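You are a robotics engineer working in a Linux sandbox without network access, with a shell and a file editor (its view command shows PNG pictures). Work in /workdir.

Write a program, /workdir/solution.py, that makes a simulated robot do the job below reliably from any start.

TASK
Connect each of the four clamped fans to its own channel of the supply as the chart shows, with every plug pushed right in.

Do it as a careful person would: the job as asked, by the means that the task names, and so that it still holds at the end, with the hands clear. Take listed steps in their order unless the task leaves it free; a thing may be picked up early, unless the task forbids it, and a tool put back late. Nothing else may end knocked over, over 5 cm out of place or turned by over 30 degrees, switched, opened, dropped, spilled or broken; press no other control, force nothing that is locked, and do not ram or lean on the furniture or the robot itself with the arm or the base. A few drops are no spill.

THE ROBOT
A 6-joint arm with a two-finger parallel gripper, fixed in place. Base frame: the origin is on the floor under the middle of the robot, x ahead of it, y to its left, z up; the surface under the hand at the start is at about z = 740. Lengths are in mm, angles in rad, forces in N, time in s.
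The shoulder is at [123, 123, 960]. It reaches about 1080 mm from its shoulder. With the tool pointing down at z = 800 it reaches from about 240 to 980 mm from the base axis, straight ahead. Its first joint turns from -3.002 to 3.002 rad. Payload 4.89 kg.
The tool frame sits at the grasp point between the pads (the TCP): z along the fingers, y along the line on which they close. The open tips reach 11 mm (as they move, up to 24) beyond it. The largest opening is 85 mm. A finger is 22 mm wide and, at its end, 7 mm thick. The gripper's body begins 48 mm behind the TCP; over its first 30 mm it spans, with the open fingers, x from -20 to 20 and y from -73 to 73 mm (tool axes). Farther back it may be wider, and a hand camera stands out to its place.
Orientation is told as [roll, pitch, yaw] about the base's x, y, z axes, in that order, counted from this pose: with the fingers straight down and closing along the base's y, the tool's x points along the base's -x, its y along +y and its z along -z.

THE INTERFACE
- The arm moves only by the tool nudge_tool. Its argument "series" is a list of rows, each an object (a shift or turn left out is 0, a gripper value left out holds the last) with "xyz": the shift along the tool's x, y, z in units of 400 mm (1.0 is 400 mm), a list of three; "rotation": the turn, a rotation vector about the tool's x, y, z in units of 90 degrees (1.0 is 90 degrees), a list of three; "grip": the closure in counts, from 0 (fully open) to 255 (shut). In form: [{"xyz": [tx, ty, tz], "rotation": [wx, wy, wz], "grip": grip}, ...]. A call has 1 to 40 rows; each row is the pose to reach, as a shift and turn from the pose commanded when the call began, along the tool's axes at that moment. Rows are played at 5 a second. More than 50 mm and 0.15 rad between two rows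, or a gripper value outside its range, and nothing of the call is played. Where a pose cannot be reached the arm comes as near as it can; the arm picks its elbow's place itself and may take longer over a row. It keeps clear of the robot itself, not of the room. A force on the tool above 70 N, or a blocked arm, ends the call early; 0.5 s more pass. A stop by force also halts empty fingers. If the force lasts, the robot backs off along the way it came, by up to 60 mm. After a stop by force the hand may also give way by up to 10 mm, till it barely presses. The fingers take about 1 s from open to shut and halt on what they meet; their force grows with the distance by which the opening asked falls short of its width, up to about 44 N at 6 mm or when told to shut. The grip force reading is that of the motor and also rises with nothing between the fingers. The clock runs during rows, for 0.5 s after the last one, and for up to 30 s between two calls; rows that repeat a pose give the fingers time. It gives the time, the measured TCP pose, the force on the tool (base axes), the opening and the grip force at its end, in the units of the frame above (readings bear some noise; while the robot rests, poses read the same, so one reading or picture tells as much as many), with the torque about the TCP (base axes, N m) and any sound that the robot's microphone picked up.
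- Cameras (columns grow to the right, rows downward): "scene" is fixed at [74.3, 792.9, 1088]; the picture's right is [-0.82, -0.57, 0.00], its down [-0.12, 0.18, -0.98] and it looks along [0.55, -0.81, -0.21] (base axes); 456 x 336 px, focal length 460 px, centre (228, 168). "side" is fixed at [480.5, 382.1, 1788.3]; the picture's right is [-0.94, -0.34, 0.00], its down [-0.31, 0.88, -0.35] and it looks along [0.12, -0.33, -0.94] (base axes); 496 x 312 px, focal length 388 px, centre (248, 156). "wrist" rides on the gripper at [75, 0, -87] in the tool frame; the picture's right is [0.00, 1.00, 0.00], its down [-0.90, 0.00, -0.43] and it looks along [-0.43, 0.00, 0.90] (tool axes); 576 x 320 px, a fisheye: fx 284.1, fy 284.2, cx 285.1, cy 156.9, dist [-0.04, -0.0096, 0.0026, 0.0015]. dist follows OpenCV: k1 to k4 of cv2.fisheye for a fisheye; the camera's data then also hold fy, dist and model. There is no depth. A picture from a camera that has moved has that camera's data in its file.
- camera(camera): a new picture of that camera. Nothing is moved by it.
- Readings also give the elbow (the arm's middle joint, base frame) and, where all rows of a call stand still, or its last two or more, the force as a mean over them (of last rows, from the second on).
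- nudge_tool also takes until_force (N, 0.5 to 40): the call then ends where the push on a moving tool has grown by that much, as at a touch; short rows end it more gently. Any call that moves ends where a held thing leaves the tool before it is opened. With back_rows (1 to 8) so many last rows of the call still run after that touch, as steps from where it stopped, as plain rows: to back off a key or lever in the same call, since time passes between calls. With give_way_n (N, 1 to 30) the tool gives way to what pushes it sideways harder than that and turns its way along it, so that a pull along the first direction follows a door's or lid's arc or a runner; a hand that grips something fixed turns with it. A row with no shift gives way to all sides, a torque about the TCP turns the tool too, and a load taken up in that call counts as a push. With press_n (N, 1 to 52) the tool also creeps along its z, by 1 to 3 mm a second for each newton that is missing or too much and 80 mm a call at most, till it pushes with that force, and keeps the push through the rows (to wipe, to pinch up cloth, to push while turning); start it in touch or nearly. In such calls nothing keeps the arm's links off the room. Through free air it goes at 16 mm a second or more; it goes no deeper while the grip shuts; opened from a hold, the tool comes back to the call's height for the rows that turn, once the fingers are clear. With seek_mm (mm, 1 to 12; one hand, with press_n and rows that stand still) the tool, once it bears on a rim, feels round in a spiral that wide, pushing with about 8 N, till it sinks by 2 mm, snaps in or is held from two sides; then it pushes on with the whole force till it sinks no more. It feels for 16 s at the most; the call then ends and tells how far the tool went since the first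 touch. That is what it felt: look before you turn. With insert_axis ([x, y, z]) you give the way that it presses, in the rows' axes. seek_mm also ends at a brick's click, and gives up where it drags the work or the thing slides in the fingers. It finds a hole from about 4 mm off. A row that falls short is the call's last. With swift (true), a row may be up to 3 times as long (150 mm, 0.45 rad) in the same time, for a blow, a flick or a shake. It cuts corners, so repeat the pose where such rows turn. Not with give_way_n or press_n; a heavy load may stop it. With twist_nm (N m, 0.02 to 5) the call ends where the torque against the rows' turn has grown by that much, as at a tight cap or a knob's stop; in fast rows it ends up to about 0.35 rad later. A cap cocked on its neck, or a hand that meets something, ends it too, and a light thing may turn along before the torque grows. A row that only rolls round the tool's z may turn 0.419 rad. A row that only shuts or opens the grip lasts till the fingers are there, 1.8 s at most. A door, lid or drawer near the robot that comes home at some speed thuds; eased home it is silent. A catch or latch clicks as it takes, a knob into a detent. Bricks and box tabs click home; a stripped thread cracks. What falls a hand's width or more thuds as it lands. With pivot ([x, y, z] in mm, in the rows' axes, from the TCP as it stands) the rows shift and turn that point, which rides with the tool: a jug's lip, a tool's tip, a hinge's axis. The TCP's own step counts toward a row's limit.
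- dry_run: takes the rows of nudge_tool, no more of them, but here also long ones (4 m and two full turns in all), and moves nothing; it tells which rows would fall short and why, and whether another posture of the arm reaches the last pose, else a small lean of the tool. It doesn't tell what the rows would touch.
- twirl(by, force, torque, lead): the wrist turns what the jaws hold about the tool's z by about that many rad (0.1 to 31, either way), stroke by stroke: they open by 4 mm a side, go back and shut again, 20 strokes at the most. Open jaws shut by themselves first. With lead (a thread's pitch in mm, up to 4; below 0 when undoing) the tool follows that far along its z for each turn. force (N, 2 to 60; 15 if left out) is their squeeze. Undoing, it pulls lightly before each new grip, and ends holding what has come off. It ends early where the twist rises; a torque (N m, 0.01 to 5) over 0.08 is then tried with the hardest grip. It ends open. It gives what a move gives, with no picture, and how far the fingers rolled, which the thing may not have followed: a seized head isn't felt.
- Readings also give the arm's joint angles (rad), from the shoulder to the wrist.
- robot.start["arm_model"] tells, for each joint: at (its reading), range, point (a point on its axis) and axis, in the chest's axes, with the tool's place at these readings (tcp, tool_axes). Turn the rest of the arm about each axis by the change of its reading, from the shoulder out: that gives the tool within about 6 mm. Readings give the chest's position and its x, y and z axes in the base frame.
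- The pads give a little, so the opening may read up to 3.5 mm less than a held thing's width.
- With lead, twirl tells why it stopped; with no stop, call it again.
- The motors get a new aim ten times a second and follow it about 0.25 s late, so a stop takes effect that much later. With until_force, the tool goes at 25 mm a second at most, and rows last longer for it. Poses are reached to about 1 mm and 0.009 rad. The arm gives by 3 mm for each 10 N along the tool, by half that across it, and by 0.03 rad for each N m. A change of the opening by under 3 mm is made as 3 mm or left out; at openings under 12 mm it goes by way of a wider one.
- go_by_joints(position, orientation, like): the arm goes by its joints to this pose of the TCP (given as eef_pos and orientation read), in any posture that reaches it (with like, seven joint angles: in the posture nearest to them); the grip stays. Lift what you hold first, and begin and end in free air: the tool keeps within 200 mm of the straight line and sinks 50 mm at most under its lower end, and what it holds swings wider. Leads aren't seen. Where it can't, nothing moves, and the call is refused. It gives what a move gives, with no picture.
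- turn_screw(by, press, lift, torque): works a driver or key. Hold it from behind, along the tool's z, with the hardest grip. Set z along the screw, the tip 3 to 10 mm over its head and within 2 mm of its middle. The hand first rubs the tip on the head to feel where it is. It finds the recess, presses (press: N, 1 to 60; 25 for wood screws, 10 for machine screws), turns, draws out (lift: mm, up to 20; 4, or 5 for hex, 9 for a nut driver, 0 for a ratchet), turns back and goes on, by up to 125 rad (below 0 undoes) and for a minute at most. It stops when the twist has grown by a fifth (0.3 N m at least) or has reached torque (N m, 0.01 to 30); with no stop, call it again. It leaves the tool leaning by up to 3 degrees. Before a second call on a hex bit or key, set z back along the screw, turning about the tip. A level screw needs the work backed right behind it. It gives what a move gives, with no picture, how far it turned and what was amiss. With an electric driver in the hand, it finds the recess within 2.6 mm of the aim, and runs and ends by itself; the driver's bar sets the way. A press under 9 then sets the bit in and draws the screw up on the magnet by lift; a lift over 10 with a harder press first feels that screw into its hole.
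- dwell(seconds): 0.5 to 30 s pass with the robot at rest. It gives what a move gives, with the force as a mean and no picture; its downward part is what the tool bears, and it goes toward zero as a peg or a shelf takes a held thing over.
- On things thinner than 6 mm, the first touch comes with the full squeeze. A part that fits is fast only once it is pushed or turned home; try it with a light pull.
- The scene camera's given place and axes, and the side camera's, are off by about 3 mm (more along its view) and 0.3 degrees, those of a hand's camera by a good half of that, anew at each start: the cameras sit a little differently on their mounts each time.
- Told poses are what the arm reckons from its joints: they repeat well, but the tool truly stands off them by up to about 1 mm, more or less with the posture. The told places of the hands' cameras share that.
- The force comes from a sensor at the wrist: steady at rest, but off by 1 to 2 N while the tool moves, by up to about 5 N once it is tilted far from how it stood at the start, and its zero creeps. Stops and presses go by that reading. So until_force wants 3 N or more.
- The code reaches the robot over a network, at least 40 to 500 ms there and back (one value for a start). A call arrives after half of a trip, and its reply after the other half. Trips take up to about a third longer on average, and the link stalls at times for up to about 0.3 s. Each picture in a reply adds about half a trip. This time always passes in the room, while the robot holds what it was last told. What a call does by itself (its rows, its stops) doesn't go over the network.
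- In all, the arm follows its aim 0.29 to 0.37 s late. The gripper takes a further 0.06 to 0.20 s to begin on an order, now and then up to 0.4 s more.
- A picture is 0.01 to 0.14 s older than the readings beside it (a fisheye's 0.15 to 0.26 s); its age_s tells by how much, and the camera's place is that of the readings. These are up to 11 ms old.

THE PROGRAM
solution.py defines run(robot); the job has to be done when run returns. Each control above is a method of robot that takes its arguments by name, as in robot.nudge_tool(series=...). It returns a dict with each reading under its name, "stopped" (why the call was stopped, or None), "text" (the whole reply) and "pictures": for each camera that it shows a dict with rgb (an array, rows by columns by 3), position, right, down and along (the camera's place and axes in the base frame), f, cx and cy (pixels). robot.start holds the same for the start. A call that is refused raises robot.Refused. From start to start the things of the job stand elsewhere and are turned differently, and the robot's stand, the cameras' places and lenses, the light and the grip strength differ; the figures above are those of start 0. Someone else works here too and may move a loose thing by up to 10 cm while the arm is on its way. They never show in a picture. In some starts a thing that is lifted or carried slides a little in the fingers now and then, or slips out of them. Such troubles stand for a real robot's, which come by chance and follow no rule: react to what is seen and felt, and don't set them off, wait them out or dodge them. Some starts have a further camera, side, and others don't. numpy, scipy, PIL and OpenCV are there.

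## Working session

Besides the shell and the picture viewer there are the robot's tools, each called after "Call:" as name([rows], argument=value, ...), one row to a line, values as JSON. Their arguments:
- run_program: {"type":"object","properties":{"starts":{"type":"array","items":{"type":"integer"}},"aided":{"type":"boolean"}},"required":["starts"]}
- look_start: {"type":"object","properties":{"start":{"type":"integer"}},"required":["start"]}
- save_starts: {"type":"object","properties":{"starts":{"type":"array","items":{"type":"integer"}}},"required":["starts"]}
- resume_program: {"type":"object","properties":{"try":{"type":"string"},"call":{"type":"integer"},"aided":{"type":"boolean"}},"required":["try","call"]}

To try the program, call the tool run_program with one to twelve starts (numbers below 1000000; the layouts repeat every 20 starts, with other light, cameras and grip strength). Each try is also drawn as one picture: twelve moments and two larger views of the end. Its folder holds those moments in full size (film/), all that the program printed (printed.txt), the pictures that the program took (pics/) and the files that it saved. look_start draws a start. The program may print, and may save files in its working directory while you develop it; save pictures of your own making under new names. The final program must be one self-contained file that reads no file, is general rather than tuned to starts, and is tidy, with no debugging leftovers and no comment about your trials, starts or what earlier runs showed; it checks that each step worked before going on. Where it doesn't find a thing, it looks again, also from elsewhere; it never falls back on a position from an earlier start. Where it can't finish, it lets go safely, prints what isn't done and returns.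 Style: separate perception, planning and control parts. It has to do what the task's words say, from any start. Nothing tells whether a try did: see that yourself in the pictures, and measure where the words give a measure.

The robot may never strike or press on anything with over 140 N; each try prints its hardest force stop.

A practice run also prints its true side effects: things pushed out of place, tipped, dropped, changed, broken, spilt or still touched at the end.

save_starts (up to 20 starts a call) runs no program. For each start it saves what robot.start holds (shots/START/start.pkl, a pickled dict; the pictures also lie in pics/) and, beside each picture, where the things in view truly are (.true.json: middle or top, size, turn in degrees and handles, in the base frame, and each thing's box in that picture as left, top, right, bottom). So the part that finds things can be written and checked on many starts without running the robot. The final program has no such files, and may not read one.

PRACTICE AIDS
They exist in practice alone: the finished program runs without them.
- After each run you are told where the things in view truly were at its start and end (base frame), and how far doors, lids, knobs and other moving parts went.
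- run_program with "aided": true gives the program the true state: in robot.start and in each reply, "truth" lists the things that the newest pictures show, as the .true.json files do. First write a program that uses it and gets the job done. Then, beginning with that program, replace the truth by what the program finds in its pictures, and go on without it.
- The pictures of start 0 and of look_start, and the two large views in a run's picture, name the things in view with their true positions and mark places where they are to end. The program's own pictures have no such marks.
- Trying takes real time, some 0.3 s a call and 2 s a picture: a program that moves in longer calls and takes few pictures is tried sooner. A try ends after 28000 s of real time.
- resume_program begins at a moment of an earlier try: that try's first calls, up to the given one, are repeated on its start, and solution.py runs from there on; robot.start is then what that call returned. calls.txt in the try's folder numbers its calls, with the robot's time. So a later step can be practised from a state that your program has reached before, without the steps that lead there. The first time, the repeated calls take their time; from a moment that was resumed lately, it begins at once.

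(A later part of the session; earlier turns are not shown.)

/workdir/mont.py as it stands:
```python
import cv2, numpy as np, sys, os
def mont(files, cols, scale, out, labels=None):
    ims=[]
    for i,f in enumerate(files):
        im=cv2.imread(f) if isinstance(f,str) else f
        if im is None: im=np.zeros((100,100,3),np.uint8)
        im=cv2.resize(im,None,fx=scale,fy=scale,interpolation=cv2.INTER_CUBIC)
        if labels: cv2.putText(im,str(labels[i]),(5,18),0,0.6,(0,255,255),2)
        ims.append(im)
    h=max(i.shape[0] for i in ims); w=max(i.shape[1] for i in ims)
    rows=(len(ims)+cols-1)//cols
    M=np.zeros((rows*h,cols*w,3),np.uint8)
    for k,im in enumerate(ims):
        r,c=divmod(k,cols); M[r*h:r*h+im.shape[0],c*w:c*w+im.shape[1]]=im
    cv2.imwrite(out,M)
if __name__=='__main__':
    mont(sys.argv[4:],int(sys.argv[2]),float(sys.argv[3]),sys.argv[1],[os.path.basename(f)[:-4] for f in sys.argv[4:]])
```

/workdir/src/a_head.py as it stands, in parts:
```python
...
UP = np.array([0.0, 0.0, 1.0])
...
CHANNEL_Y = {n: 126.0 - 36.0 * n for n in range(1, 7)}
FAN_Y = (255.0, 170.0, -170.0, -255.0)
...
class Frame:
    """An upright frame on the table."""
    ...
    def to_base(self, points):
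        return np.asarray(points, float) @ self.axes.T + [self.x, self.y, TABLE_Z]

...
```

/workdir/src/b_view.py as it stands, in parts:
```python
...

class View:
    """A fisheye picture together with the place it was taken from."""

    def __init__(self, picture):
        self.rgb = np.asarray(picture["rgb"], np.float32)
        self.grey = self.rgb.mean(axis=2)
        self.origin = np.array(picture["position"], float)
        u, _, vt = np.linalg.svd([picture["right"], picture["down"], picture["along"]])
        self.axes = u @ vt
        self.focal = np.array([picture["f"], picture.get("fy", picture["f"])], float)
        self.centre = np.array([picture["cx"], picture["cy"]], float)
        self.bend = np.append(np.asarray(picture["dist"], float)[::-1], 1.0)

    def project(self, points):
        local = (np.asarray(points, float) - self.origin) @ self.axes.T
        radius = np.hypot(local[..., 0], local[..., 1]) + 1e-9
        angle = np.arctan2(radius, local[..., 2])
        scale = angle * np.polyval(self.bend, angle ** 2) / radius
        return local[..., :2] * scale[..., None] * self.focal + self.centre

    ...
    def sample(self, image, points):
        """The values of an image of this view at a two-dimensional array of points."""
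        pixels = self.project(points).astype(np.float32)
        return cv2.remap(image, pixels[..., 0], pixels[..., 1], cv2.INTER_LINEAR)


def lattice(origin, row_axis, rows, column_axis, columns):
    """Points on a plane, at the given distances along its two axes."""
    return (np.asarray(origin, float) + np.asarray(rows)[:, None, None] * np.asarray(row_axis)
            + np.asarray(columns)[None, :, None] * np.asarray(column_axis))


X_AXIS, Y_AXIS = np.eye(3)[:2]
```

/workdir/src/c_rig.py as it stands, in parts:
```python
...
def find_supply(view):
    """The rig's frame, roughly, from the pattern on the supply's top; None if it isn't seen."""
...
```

View /workdir/v/a.png

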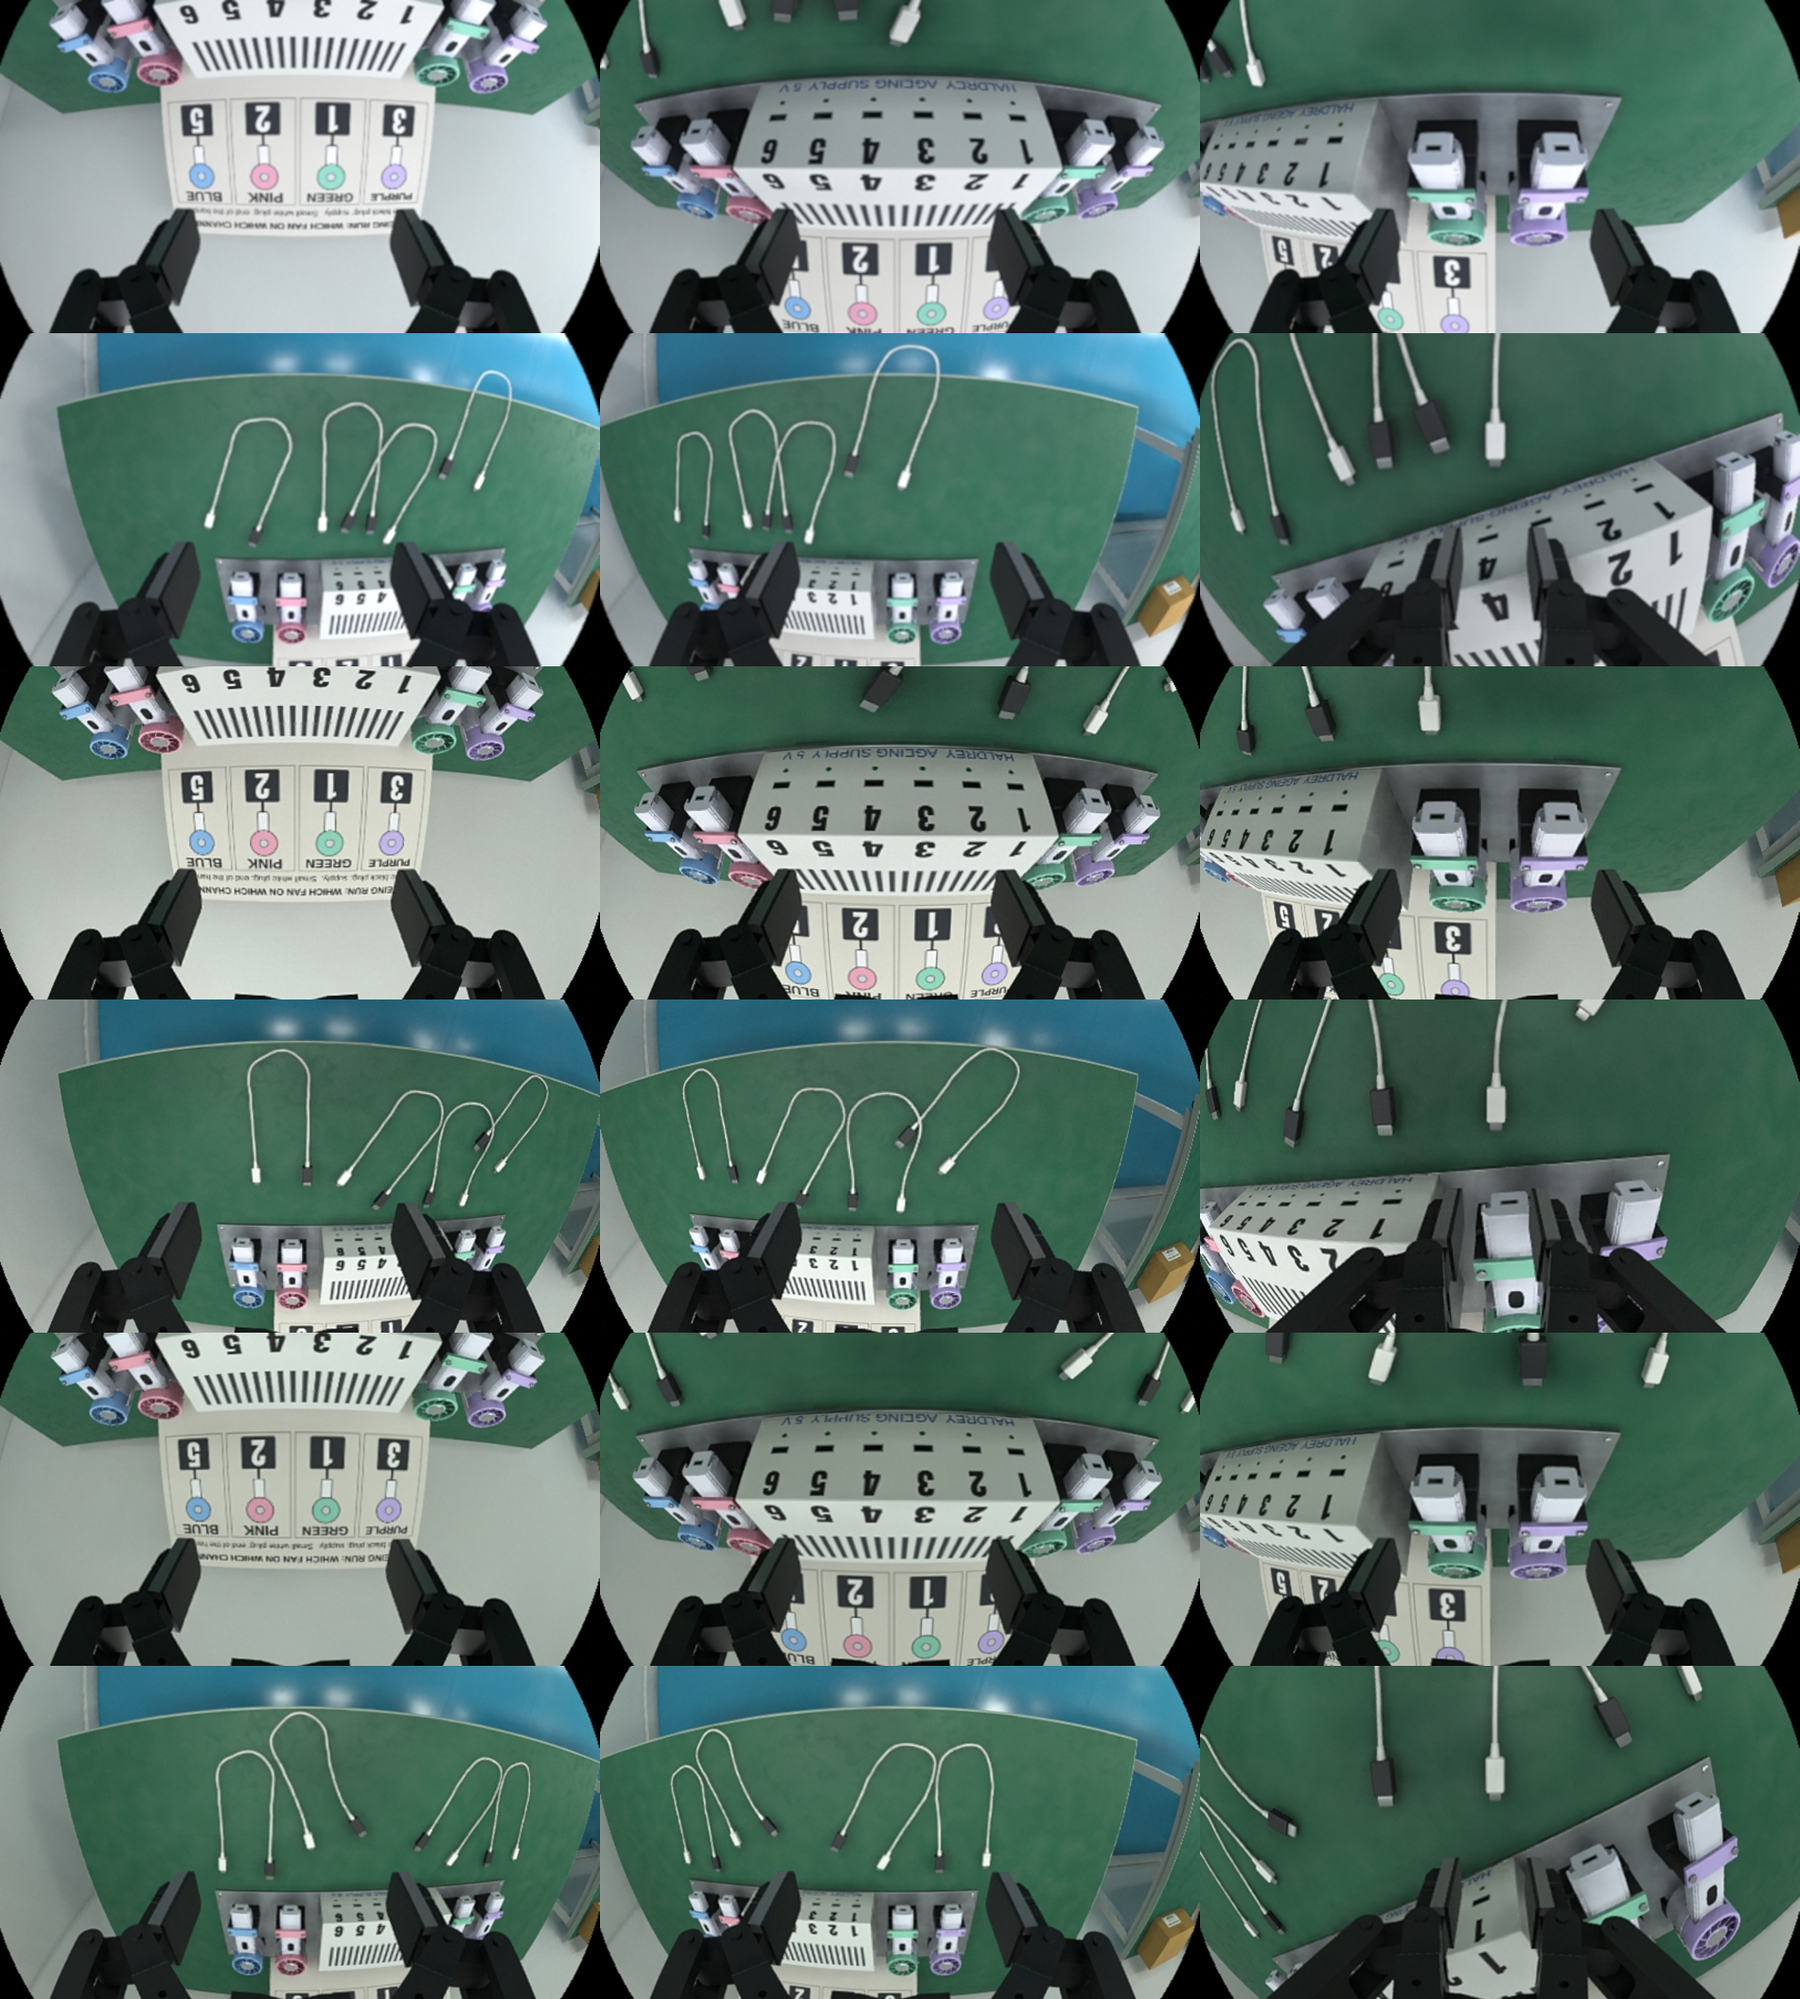

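```bash
cd /workdir; python3 - <<'E'
s=open('src/b_view.py').read()
s=s.replace('''    def __init__(self, picture):
''','''    def __init__(self, picture, mount=np.zeros(6)):
        """mount: the camera's shift and turn off its told pose, in its own axes."""
''').replace('''        self.origin = np.array(picture["position"], float)
        u, _, vt = np.linalg.svd([picture["right"], picture["down"], picture["along"]])
        self.axes = u @ vt
''','''        u, _, vt = np.linalg.svd([picture["right"], picture["down"], picture["along"]])
        self.told = np.array(picture["position"], float), u @ vt
        self.remount(mount)
''').replace('''    def project(self, points):''','''    def remount(self, mount):
        origin, axes = self.told
        self.origin = origin + mount[:3] @ axes
        self.axes = Rotation.from_rotvec(mount[3:]).as_matrix() @ axes

    def project(self, points):''')
open('src/b_view.py','w').write(s)
E
cat >> src/c_rig.py <<'E'

def find_opening(view, rig, spot, size, reach):
    """The middle of a socket's dark opening within reach of a spot on the rig's face, or None."""
    step, margin = 0.25, 2.5
    across, upward = (np.arange(-half, half + step / 2, step) for half in np.divide(size, 2) + margin)
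    pattern = (np.clip(2 * (abs(upward) - size[1] / 2) + 0.5, 0, 1)[:, None]
               + np.clip(2 * (abs(across) - size[0] / 2) + 0.5, 0, 1)).clip(0, 1).astype(np.float32)
    pattern = cv2.GaussianBlur(pattern, (0, 0), 2, borderType=cv2.BORDER_REPLICATE)
    rows, columns = (np.arange(axis[0] - far, axis[-1] + far + step / 2, step)
                     for axis, far in zip((upward, across), reach[::-1]))
    face = view.sample(view.grey, rig.to_base(lattice(spot, UP, rows, Y_AXIS, columns)))
    face = face + np.indices(face.shape).sum(axis=0) % 2
    match = cv2.matchTemplate(face.astype(np.float32), pattern, cv2.TM_CCOEFF_NORMED)
    _, score, _, (column, row) = cv2.minMaxLoc(match)
    if score < 0.72 or not (0 < row < match.shape[0] - 1 and 0 < column < match.shape[1] - 1):
        return None
    row, column = row + peak_offset(match[row - 1:row + 2, column]), \
        column + peak_offset(match[row, column - 1:column + 2])
    return rig.to_base(spot + [0, column * step - reach[0], row * step - reach[1]])


def peak_offset(values):
    """Where a parabola through three values has its top, counted from the middle one."""
    return float(0.5 * (values[0] - values[2]) / (values[0] - 2 * values[1] + values[2] - 1e-9))

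E
cat > t2.py <<'E'
import pickle,time
log=lambda *a:0
for f in 'a_head b_view c_rig'.split(): exec(open(f'src/{f}.py').read())
np.set_printoptions(precision=2,suppress=True,linewidth=200)
spots=np.array([[0,y,46] for y in CHANNEL_Y.values()]+[[0,y,54] for y in FAN_Y],float)
D=[]
for s in range(10):
    L=pickle.load(open(f'runs/006_start{s}/log.pkl','rb'))
    V=[View(l['pic']) for l in L]
    rig=find_supply(V[0]); obs=[]
    for vi in (2,3,4,7,8,9):
        v=V[vi]
        for k,sp in enumerate(spots):
            P=rig.to_base(sp); d=P-v.origin; cos=d[0]/np.linalg.norm(d)
            px=v.project(P)
            if cos<0.4 or np.linalg.norm(d)>330 or not(10<px[1]<(180 if vi>6 else 195)): continue
            f=find_opening(v,rig,sp,(13.7,6) if k<6 else (10,4),(7,7))
            if f is not None: obs.append((v,k,v.project(f)))
    D.append((rig,obs)); print(s,len(obs),sorted(set(o[1] for o in obs)))
def res(x):
    sp=spots.copy(); sp[:6,1]*=1+x[0]/90; sp[:6,2]+=x[1]; sp[6:,0]+=x[2]; sp[6:,2]+=x[3]; sp[6:,1]+=x[4:8]
    r=[]
    for i,(rig,obs) in enumerate(D):
        p=x[8+9*i:17+9*i]; F=Frame(rig.x+p[0],rig.y+p[1],rig.yaw+p[2]/1000); m=p[3:]*[1,1,1,.001,.001,.001]
        for v,k,px in obs:
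            v.remount(m); r+=list((v.project(F.to_base(sp[k]))-px)/0.4)
        r+=list(p[3:]/[1.5,1.5,2.5,3,3,3])
    return np.array(r)
o=optimize.least_squares(res,np.zeros(8+90),loss='soft_l1')
print(o.x[:8],np.std(o.fun))
for i,(rig,obs) in enumerate(D):
    p=o.x[8+9*i:17+9*i]; print(i,np.array([rig.x+p[0],rig.y+p[1],rig.yaw*1000+p[2]]),p[3:])
E
python3 t2.py
```

```text
0 26 [0, 1, 2, 3, 4, 5, 6, 7, 8, 9]
1 26 [0, 1, 2, 3, 4, 5, 6, 7, 8, 9]
2 22 [0, 1, 2, 3, 4, 5, 6, 7, 8, 9]
3 24 [0, 1, 2, 3, 4, 5, 6, 7, 8, 9]
4 28 [0, 1, 2, 3, 4, 5, 6, 7, 8, 9]
5 22 [0, 1, 2, 3, 4, 5, 6, 7, 8, 9]
6 26 [0, 1, 2, 3, 4, 5, 6, 7, 8, 9]
7 25 [0, 1, 2, 3, 4, 5, 6, 7, 8, 9]
8 26 [0, 1, 2, 3, 4, 5, 6, 7, 8, 9]
9 25 [0, 1, 2, 3, 4, 5, 6, 7, 8, 9]
[-0.02 -0.39 -0.04  0.2  -0.04 -0.05  0.14  0.2 ] 0.39236626931620944
0 [740.35  48.51  -2.94] [-0.14  0.14 -1.81 -0.83 -0.21 -1.95]
1 [690.05 -51.08  -0.85] [ 0.23 -0.08 -1.19  2.22  0.92 -0.25]
2 [692.13  98.03  -0.42] [-0.   -1.49  2.37 -0.33  0.98 -1.96]
3 [838.49  49.25   0.39] [ 1.49  0.32 -1.23  0.95 -4.26 -2.26]
4 [738.98  -1.69   0.4 ] [ 0.06 -0.66 -0.48  0.21 -0.51  1.74]
5 [839.78  -2.2   -1.16] [ 0.   -0.58  0.95 -0.12  3.22  1.59]
6 [690.13 -49.87   0.51] [-0.1   0.08 -0.15  0.47  0.87 -0.08]
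7 [839.9   -0.74  -1.62] [ 0.19  1.56 -0.82  1.69 -1.88  0.42]
8 [789.44 -51.16  -1.08] [ 0.63 -0.1  -0.47 -1.96 -2.22 -2.24]
9 [ 889.84 -100.74   -0.07] [ 2.28 -0.64 -4.1   0.08  1.12  3.06]
```

```bash
cd /workdir; cat > src/a_head.py <<'E'
"""Connects four clamped fans to the supply channels that the chart gives.

Lengths are in mm, angles in rad, forces in N. The rig's own frame has its origin on the
table under the middle of the supply's face, x into the supply, y to the left and z up.
"""
import itertools
from dataclasses import dataclass, replace

import cv2
import numpy as np
from scipy import ndimage, optimize
from scipy.spatial.transform import Rotation

# --------------------------------------------------------------------------------------
# Shapes of the things and of the hand
# --------------------------------------------------------------------------------------

X_AXIS, Y_AXIS, UP = np.eye(3)
TABLE_Z = 740.0

SUPPLY_DEPTH, SUPPLY_WIDTH, SUPPLY_TOP = 130.0, 234.0, 88.0
PLATE_WIDTH = 624.0
STRAP_X, STRAP_TOP = 42.0, 72.0
CHART_LEAN, CHART_FOOT = np.radians(35), np.array([200.0, 0.0, 55.0])
CORD_LENGTH, BOOT_LENGTH = 390.0, 10.0


@dataclass(frozen=True)
class Kind:
    """A kind of plug: its body, its metal tip and the socket that takes it."""
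    name: str
    length: float
    width: float
    height: float
    tip_length: float
    tip_width: float
    tip_height: float
    opening: tuple
    socket_z: float


WIDE = Kind("wide", 27.0, 16.5, 11.0, 10.0, 12.0, 4.5, (13.7, 6.0), 45.6)
SMALL = Kind("small", 25.0, 12.8, 9.0, 7.0, 8.3, 2.5, (10.0, 4.0), 54.2)


@dataclass(frozen=True)
class Socket:
    name: str
    kind: Kind
    y: float

    @property
    def spot(self):
        return np.array([0.0, self.y, self.kind.socket_z])


CHANNELS = tuple(Socket(f"channel {n}", WIDE, 126.0 - 36.0 * n) for n in range(1, 7))
FANS = tuple(Socket(f"fan {n} from the left", SMALL, y)
             for n, y in enumerate((255.0, 170.0, -170.0, -255.0), 1))


def heading(angle):
    return np.array([np.cos(angle), np.sin(angle), 0.0])


def wrap(angle):
    return (angle + np.pi) % (2 * np.pi) - np.pi


def tool_axes(yaw=0.0, lean=0.0):
    """The tool's axes with the fingers down, swung forward by lean, then turned by yaw."""
    return Rotation.from_euler("xyz", [0.0, -lean, yaw]).as_matrix() @ np.diag([-1.0, 1.0, -1.0])


@dataclass(frozen=True)
class Frame:
    """An upright frame on the table."""
    x: float
    y: float
    yaw: float

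    @property
    def axes(self):
        return np.column_stack([heading(self.yaw), heading(self.yaw + np.pi / 2), UP])

    def to_base(self, points):
        return np.asarray(points, float) @ self.axes.T + [self.x, self.y, TABLE_Z]

    def from_base(self, points):
        return (np.asarray(points, float) - [self.x, self.y, TABLE_Z]) @ self.axes

E
python3 - <<'E'
s=open('src/b_view.py').read()
s=s.replace("\n\nX_AXIS, Y_AXIS = np.eye(3)[:2]\n","")
open('src/b_view.py','w').write(s)
E
cat >> src/c_rig.py <<'E'

def fit_rig(views, rough):
    """The rig's frame and the camera's mount that best explain the sockets seen, or None."""
    sightings = []
    for view, socket in itertools.product(views, CHANNELS + FANS):
        place = rough.to_base(socket.spot)
        sight = place - view.origin
        distance = np.linalg.norm(sight)
        if sight @ heading(rough.yaw) > 0.4 * distance and distance < 330 \
                and 10 < view.project(place)[1] < FINGER_ROW:
            found = find_opening(view, rough, socket.spot, socket.kind.opening, (9, 9))
            if found is not None:
                sightings.append((view, socket, view.project(found)))
    if len({socket for _, socket, _ in sightings}) < 8:
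        return None

    def unpack(values):
        return (Frame(rough.x + values[0], rough.y + values[1], rough.yaw + values[2] / 1000),
                values[3:] * [1, 1, 1, 0.001, 0.001, 0.001])

    def misses(values):
        rig, mount = unpack(values)
        for view in views:
            view.remount(mount)
        seen = [view.project(rig.to_base(socket.spot)) - pixel for view, socket, pixel in sightings]
        return np.append(np.ravel(seen) / 0.3, values[3:] / [1.5, 1.5, 2.5, 3, 3, 3])

    fit = optimize.least_squares(misses, np.zeros(9), loss="soft_l1")
    log("rig", len(sightings), fit.x, np.median(abs(fit.fun)))
    return unpack(fit.x) if np.median(abs(misses(fit.x))) < 3 else None


def glyph(ink):
    """The largest mark in a patch, cut out and brought to a standard size, or None."""
    ink = ink - np.percentile(ink, 20)
    count, labels, stats, _ = cv2.connectedComponentsWithStats(np.uint8(ink > 0.5 * np.percentile(ink, 97)))
    if count < 2:
        return None
    left, top, width, height, _ = stats[1 + np.argmax(stats[1:, cv2.CC_STAT_AREA])]
    patch = cv2.getRectSubPix(ink.astype(np.float32), (int(0.75 * height) + 1, int(height)),
                              (left + width / 2 - 0.5, top + height / 2 - 0.5))
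    patch = cv2.GaussianBlur(cv2.resize(patch, (24, 32), interpolation=cv2.INTER_AREA), (0, 0), 1)
    patch = patch - patch.mean()
    return patch / (np.linalg.norm(patch) + 1e-9)


def hue(colour, white):
    """A colour's direction round the colour circle, judged against a white beside it."""
    red, green, blue = colour / white
    tint = complex(red - (green + blue) / 2, (green - blue) * np.sqrt(3) / 2)
    return tint / (abs(tint) + 1e-9)


def median_colour(view, points):
    return np.median(view.sample(view.rgb, points).reshape(-1, 3), axis=0)


def read_chart(chart_view, rig_view, rig):
    """Each fan's channel, or None if the chart can't be read for sure.

    The chart's numbers are compared with those on the supply, its colours with the fans' straps.
    """
    numbers = [glyph(-rig_view.sample(rig_view.grey, rig.to_base(lattice(
        [0, channel.y, 75], -UP, np.arange(-12, 14, 0.5), -Y_AXIS, np.arange(-13, 13, 0.5)))))
        for channel in CHANNELS]
    near = np.arange(-4.0, 5.0)
    white = median_colour(rig_view, rig.to_base(lattice([45, 0, SUPPLY_TOP], X_AXIS, near, Y_AXIS, 20 * near)))
    straps = [hue(median_colour(rig_view, rig.to_base(lattice(
        [STRAP_X, fan.y, STRAP_TOP], X_AXIS, near, Y_AXIS, 2 * near))), white) for fan in FANS]

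    slope = np.array([np.sin(CHART_LEAN), 0, np.cos(CHART_LEAN)])
    points = rig.to_base(lattice(CHART_FOOT, slope, np.arange(200, -20, -1.0), Y_AXIS, np.arange(280, -280, -1.0)))
    sheet = chart_view.sample(chart_view.rgb, points)
    grey = sheet.mean(axis=2)
    dark = ndimage.binary_fill_holes(ndimage.binary_closing(grey < 0.6 * np.median(grey), iterations=3))
    _, _, stats, _ = cv2.connectedComponentsWithStats(np.uint8(ndimage.binary_opening(dark, iterations=4)))
    entries = []
    for left, top, width, height, area in stats[1:]:
        if 38 < width < 62 and 36 < height < 60 and area > 0.8 * width * height:
            rows, columns = np.indices(grey.shape)
            radius = np.hypot(rows - (top - 1.43 * height), columns - (left + width / 2)) / width
            if (radius < 0.4).any():
                tint = hue(np.median(sheet[abs(radius - 0.28) < 0.07], axis=0),
                           np.median(sheet[abs(radius - 0.65) < 0.1], axis=0))
                entries.append((tint, glyph(grey[top + 3:top + height - 3, left + 5:left + width - 5])))
    if len(entries) != len(FANS) or any(g is None for g in numbers + [g for _, g in entries]):
        return None
    likeness = np.array([[np.sum(mark * number) for number in numbers] for _, mark in entries])
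    unlike = np.array([[abs(strap - tint) for tint, _ in entries] for strap in straps])
    _, entry_of_fan = optimize.linear_sum_assignment(unlike)
    channels = likeness.argmax(axis=1)[entry_of_fan]
    log("chart", channels + 1, likeness.max(axis=1), np.sort(likeness)[:, -2], unlike[range(4), entry_of_fan], np.sort(unlike)[:, 1])
    if len(set(channels)) < len(FANS) or likeness.max(axis=1).min() < 0.6 \
            or unlike[range(len(FANS)), entry_of_fan].max() > 0.7:
        return None
    return {fan: CHANNELS[index] for fan, index in zip(FANS, channels)}

E
sed -i 's/^class View:/FINGER_ROW = 180\n\n\nclass View:/' src/b_view.py
cat > dev.py <<'E'
import pickle,time,glob,sys
log=print
def tag(t): pass
for f in sorted(glob.glob('/workdir/src/*.py')): exec(compile(open(f).read(),f,'exec'))
from mont import mont
np.set_printoptions(precision=2,suppress=True,linewidth=200)
def load(run): return pickle.load(open(f'/workdir/runs/{run}/log.pkl','rb'))
E
cat > t3.py <<'E'
exec(open('dev.py').read())
R={}
for s in range(10):
    L=load(f'006_start{s}'); V=[View(l['pic']) for l in L]
    rough=find_supply(V[0]); rig,mount=fit_rig([V[i] for i in (2,3,4,7,8,9)],rough); R[s]=(rig.x,rig.y,rig.yaw,mount)
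    V[1].remount(mount); read_chart(V[1],V[2],rig)
pickle.dump(R,open('rigs.pkl','wb'))
E
python3 t3.py | grep -v supply
```

```text
rig 25 [ 0.84  0.   -2.95 -0.1   0.06 -1.95 -0.7  -0.24 -1.96] 0.38967354704605367
chart [3 1 2 5] [0.97 1.   0.99 0.98] [0.78 0.67 0.71 0.82] [0.21 0.12 0.38 0.05] [0.78 0.68 1.28 0.62]
rig 26 [ 0.11 -0.75 -0.81  0.21 -0.38 -1.29  3.6   0.85 -0.25] 0.2666634949910929
chart [3 1 2 5] [0.98 1.   0.97 0.99] [0.79 0.64 0.86 0.74] [0.03 0.23 0.42 0.17] [0.93 0.73 1.32 0.67]
rig 22 [ 0.53 -1.09 -0.39 -0.   -1.47  2.39 -0.25  1.09 -1.97] 0.2978269829682271
chart [3 1 2 5] [0.97 0.98 0.99 0.96] [0.88 0.82 0.72 0.76] [0.43 0.14 0.3  0.07] [0.69 0.69 1.32 0.63]
rig 24 [ 1.    3.77  0.35  1.59  0.25 -1.38  0.97 -4.09 -2.22] 0.18532466659282915
chart [3 1 2 5] [0.98 0.99 0.98 0.95] [0.77 0.67 0.73 0.88] [0.57 0.06 0.53 0.06] [0.57 0.56 1.35 0.56]
rig 28 [-1.26  0.    0.49 -0.01 -0.69 -0.53  0.31 -0.52  1.78] 0.362310281407711
chart [3 1 2 5] [0.99 0.98 0.98 0.98] [0.74 0.77 0.82 0.8 ] [0.38 0.16 0.36 0.06] [0.79 0.76 1.4  0.67]
rig 22 [-0.49 -1.51 -1.11  0.   -0.57  0.94 -0.1   3.32  1.63] 0.3107080673152988
chart [3 1 2 5] [0.99 0.98 0.98 1.  ] [0.72 0.8  0.8  0.65] [0.07 0.15 0.49 0.17] [0.9  0.72 1.36 0.73]
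rig 27 [-0.76 -0.38  0.54 -0.09 -0.   -0.25  0.75  0.9  -0.07] 0.1427071123412797
chart [3 1 2 5] [0.98 1.   0.98 0.96] [0.78 0.68 0.76 0.82] [0.23 0.19 0.38 0.  ] [0.74 0.67 1.27 0.49]
rig 28 [ 4.99  1.72 -1.55  0.23  1.6  -0.87  1.74 -1.65  0.53] 0.45451830614998323
chart [3 1 2 5] [0.98 1.   0.98 0.99] [0.78 0.67 0.7  0.8 ] [0.07 0.23 0.42 0.03] [0.87 0.85 1.36 0.66]
rig 26 [-1.29  1.98 -1.01  0.62  0.14 -0.53 -3.26 -2.49 -2.27] 0.41361224733845825
chart [3 1 2 5] [0.98 0.98 1.   0.97] [0.86 0.82 0.71 0.78] [0.19 0.17 0.35 0.1 ] [0.9  0.7  1.35 0.64]
rig 25 [-1.98  2.33 -0.09  2.43 -0.77 -4.19  0.58  1.26  3.11] 0.1562216153001354
chart [3 1 2 5] [0.98 0.99 0.99 0.98] [0.81 0.66 0.74 0.84] [0.   0.28 0.51 0.17] [0.9  0.74 1.32 0.64]
```

```bash
cd /workdir && ls && cat src/a_head.py src/b_view.py src/g_arm.py
```

```text
cam.py
crop.py
dev.py
dev_tail.py
e1.py
e2.py
e3.py
e4.py
e5.py
m1.py
m2.py
m3.py
mont.py
pics
rigs.pkl
runs
shots
showlog.py
solution.py
src
start0
t1.py
t2.py
t3.py
v
xlib.py
"""Connects four clamped fans to the supply channels that the chart gives.

Lengths are in mm, angles in rad, forces in N. The rig's own frame has its origin on the
table under the middle of the supply's face, x into the supply, y to the left and z up.
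"""
import itertools
from dataclasses import dataclass, replace

import cv2
import numpy as np
from scipy import ndimage, optimize
from scipy.spatial.transform import Rotation

# --------------------------------------------------------------------------------------
# Shapes of the things and of the hand
# --------------------------------------------------------------------------------------

X_AXIS, Y_AXIS, UP = np.eye(3)
TABLE_Z = 740.0

SUPPLY_DEPTH, SUPPLY_WIDTH, SUPPLY_TOP = 130.0, 234.0, 88.0
PLATE_WIDTH = 624.0
STRAP_X, STRAP_TOP = 42.0, 72.0
CHART_LEAN, CHART_FOOT = np.radians(35), np.array([200.0, 0.0, 55.0])
CORD_LENGTH, BOOT_LENGTH = 390.0, 10.0


@dataclass(frozen=True)
class Kind:
    """A kind of plug: its body, its metal tip and the socket that takes it."""
    name: str
    length: float
    width: float
    height: float
    tip_length: float
    tip_width: float
    tip_height: float
    opening: tuple
    socket_z: float


WIDE = Kind("wide", 27.0, 16.5, 11.0, 10.0, 12.0, 4.5, (13.7, 6.0), 45.6)
SMALL = Kind("small", 25.0, 12.8, 9.0, 7.0, 8.3, 2.5, (10.0, 4.0), 54.2)


@dataclass(frozen=True)
class Socket:
    name: str
    kind: Kind
    y: float

    @property
    def spot(self):
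        return np.array([0.0, self.y, self.kind.socket_z])


CHANNELS = tuple(Socket(f"channel {n}", WIDE, 126.0 - 36.0 * n) for n in range(1, 7))
FANS = tuple(Socket(f"fan {n} from the left", SMALL, y)
             for n, y in enumerate((255.0, 170.0, -170.0, -255.0), 1))


def heading(angle):
    return np.array([np.cos(angle), np.sin(angle), 0.0])


def wrap(angle):
    return (angle + np.pi) % (2 * np.pi) - np.pi


def tool_axes(yaw=0.0, lean=0.0):
    """The tool's axes with the fingers down, swung forward by lean, then turned by yaw."""
    return Rotation.from_euler("xyz", [0.0, -lean, yaw]).as_matrix() @ np.diag([-1.0, 1.0, -1.0])


@dataclass(frozen=True)
class Frame:
    """An upright frame on the table."""
    x: float
    y: float
    yaw: float

    @property
    def axes(self):
        return np.column_stack([heading(self.yaw), heading(self.yaw + np.pi / 2), UP])

    def to_base(self, points):
        return np.asarray(points, float) @ self.axes.T + [self.x, self.y, TABLE_Z]

    def from_base(self, points):
        return (np.asarray(points, float) - [self.x, self.y, TABLE_Z]) @ self.axes


# --------------------------------------------------------------------------------------
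# Perception: the hand camera
# --------------------------------------------------------------------------------------

FINGER_ROW = 180


class View:
    """A fisheye picture together with the place it was taken from."""

    def __init__(self, picture, mount=np.zeros(6)):
        """mount: the camera's shift and turn off its told pose, in its own axes."""
        self.rgb = np.asarray(picture["rgb"], np.float32)
        self.grey = self.rgb.mean(axis=2)
        u, _, vt = np.linalg.svd([picture["right"], picture["down"], picture["along"]])
        self.told = np.array(picture["position"], float), u @ vt
        self.remount(mount)
        self.focal = np.array([picture["f"], picture.get("fy", picture["f"])], float)
        self.centre = np.array([picture["cx"], picture["cy"]], float)
        self.bend = np.append(np.asarray(picture["dist"], float)[::-1], 1.0)

    def remount(self, mount):
        origin, axes = self.told
        self.origin = origin + mount[:3] @ axes
        self.axes = Rotation.from_rotvec(mount[3:]).as_matrix() @ axes

    def project(self, points):
        local = (np.asarray(points, float) - self.origin) @ self.axes.T
        radius = np.hypot(local[..., 0], local[..., 1]) + 1e-9
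        angle = np.arctan2(radius, local[..., 2])
        scale = angle * np.polyval(self.bend, angle ** 2) / radius
        return local[..., :2] * scale[..., None] * self.focal + self.centre

    def rays(self, pixels):
        offset = (np.asarray(pixels, float) - self.centre) / self.focal
        bent = np.linalg.norm(offset, axis=-1, keepdims=True) + 1e-9
        angle = bent
        for _ in range(8):
            angle = bent / np.polyval(self.bend, angle ** 2)
        return np.concatenate([offset * np.sin(angle) / bent, np.cos(angle)], axis=-1) @ self.axes

    def on_plane(self, pixels, point, normal):
        """Where the pixels' rays meet the plane through the point."""
        rays = self.rays(pixels)
        return self.origin + rays * (((point - self.origin) @ normal) / (rays @ normal))[..., None]

    def sample(self, image, points):
        """The values of an image of this view at a two-dimensional array of points."""
        pixels = self.project(points).astype(np.float32)
        return cv2.remap(image, pixels[..., 0], pixels[..., 1], cv2.INTER_LINEAR)


def lattice(origin, row_axis, rows, column_axis, columns):
    """Points on a plane, at the given distances along its two axes."""
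    return (np.asarray(origin, float) + np.asarray(rows)[:, None, None] * np.asarray(row_axis)
            + np.asarray(columns)[None, :, None] * np.asarray(column_axis))


# --------------------------------------------------------------------------------------
# Control: the arm
# --------------------------------------------------------------------------------------

SHUT, WIDE_OPEN = 0.0, 85.0
GRIP_GAPS = (0.0, 11.2, 18.3, 25.1, 35.3, 52.4, 85.0)
GRIP_COUNTS = (255, 220, 200, 180, 150, 100, 0)


class Arm:
    """Moves the tool along straight lines and keeps track of the commanded pose."""

    def __init__(self, robot):
        self.robot = robot
        self.reading = robot.start
        self.aim, self.aim_axes = self.position, self.axes
        self.grip = 0

    @property
    def position(self):
        return np.array(self.reading["eef_pos"], float)

    @property
    def axes(self):
        turn = Rotation.from_euler("xyz", self.reading["orientation"])
        return turn.as_matrix() @ tool_axes()

    @property
    def gap(self):
        return float(self.reading["finger_gap"])

    @property
    def force(self):
        return np.array(self.reading["force"], float)

    def heard(self, sound):
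        return sound in str(self.reading.get("heard", ""))

    def look(self):
        return View(self.robot.camera(camera="wrist")["pictures"]["wrist"])

    def move(self, position, axes=None, gap=None, step=45.0, settle=1, **stops):
        """Goes straight to a pose; returns whether it got there without being stopped."""
        position = np.array(position, float)
        axes = self.aim_axes if axes is None else axes
        if gap is not None:
            self.grip = int(round(np.interp(gap, GRIP_GAPS, GRIP_COUNTS)))
        shift = self.aim_axes.T @ (position - self.aim)
        turn = Rotation.from_matrix(self.aim_axes.T @ axes).as_rotvec()
        count = int(max(1, np.ceil(np.linalg.norm(shift) / step), np.ceil(np.linalg.norm(turn) / 0.13)))
        count = min(count, 40 - settle)
        rows = [{"xyz": (shift * k / count / 400).tolist(),
                 "rotation": (turn * k / count / (np.pi / 2)).tolist(),
                 "grip": self.grip} for k in range(1, count + 1)]
        self.reading = self.robot.nudge_tool(series=rows + rows[-1:] * settle, **stops)
        stopped = bool(self.reading["stopped"])
        if stopped:
            line = (position - self.aim) / (np.linalg.norm(position - self.aim) + 1e-9)
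            position = self.aim + line * (line @ (self.position - self.aim))
        self.aim, self.aim_axes = position, axes
        if stopped or np.linalg.norm(self.force) < 4:
            self._catch_up()
        return not stopped

    def _catch_up(self):
        """Takes the measured pose for the commanded one where the two have come apart."""
        if np.linalg.norm(self.position - self.aim) > 2.5:
            self.aim = self.position
        if Rotation.from_matrix(self.axes.T @ self.aim_axes).magnitude() > 0.025:
            self.aim_axes = self.axes

    def shift(self, by, **options):
        return self.move(self.aim + by, **options)

    def set_gap(self, gap):
        self.move(self.aim, gap=gap, settle=2)
```

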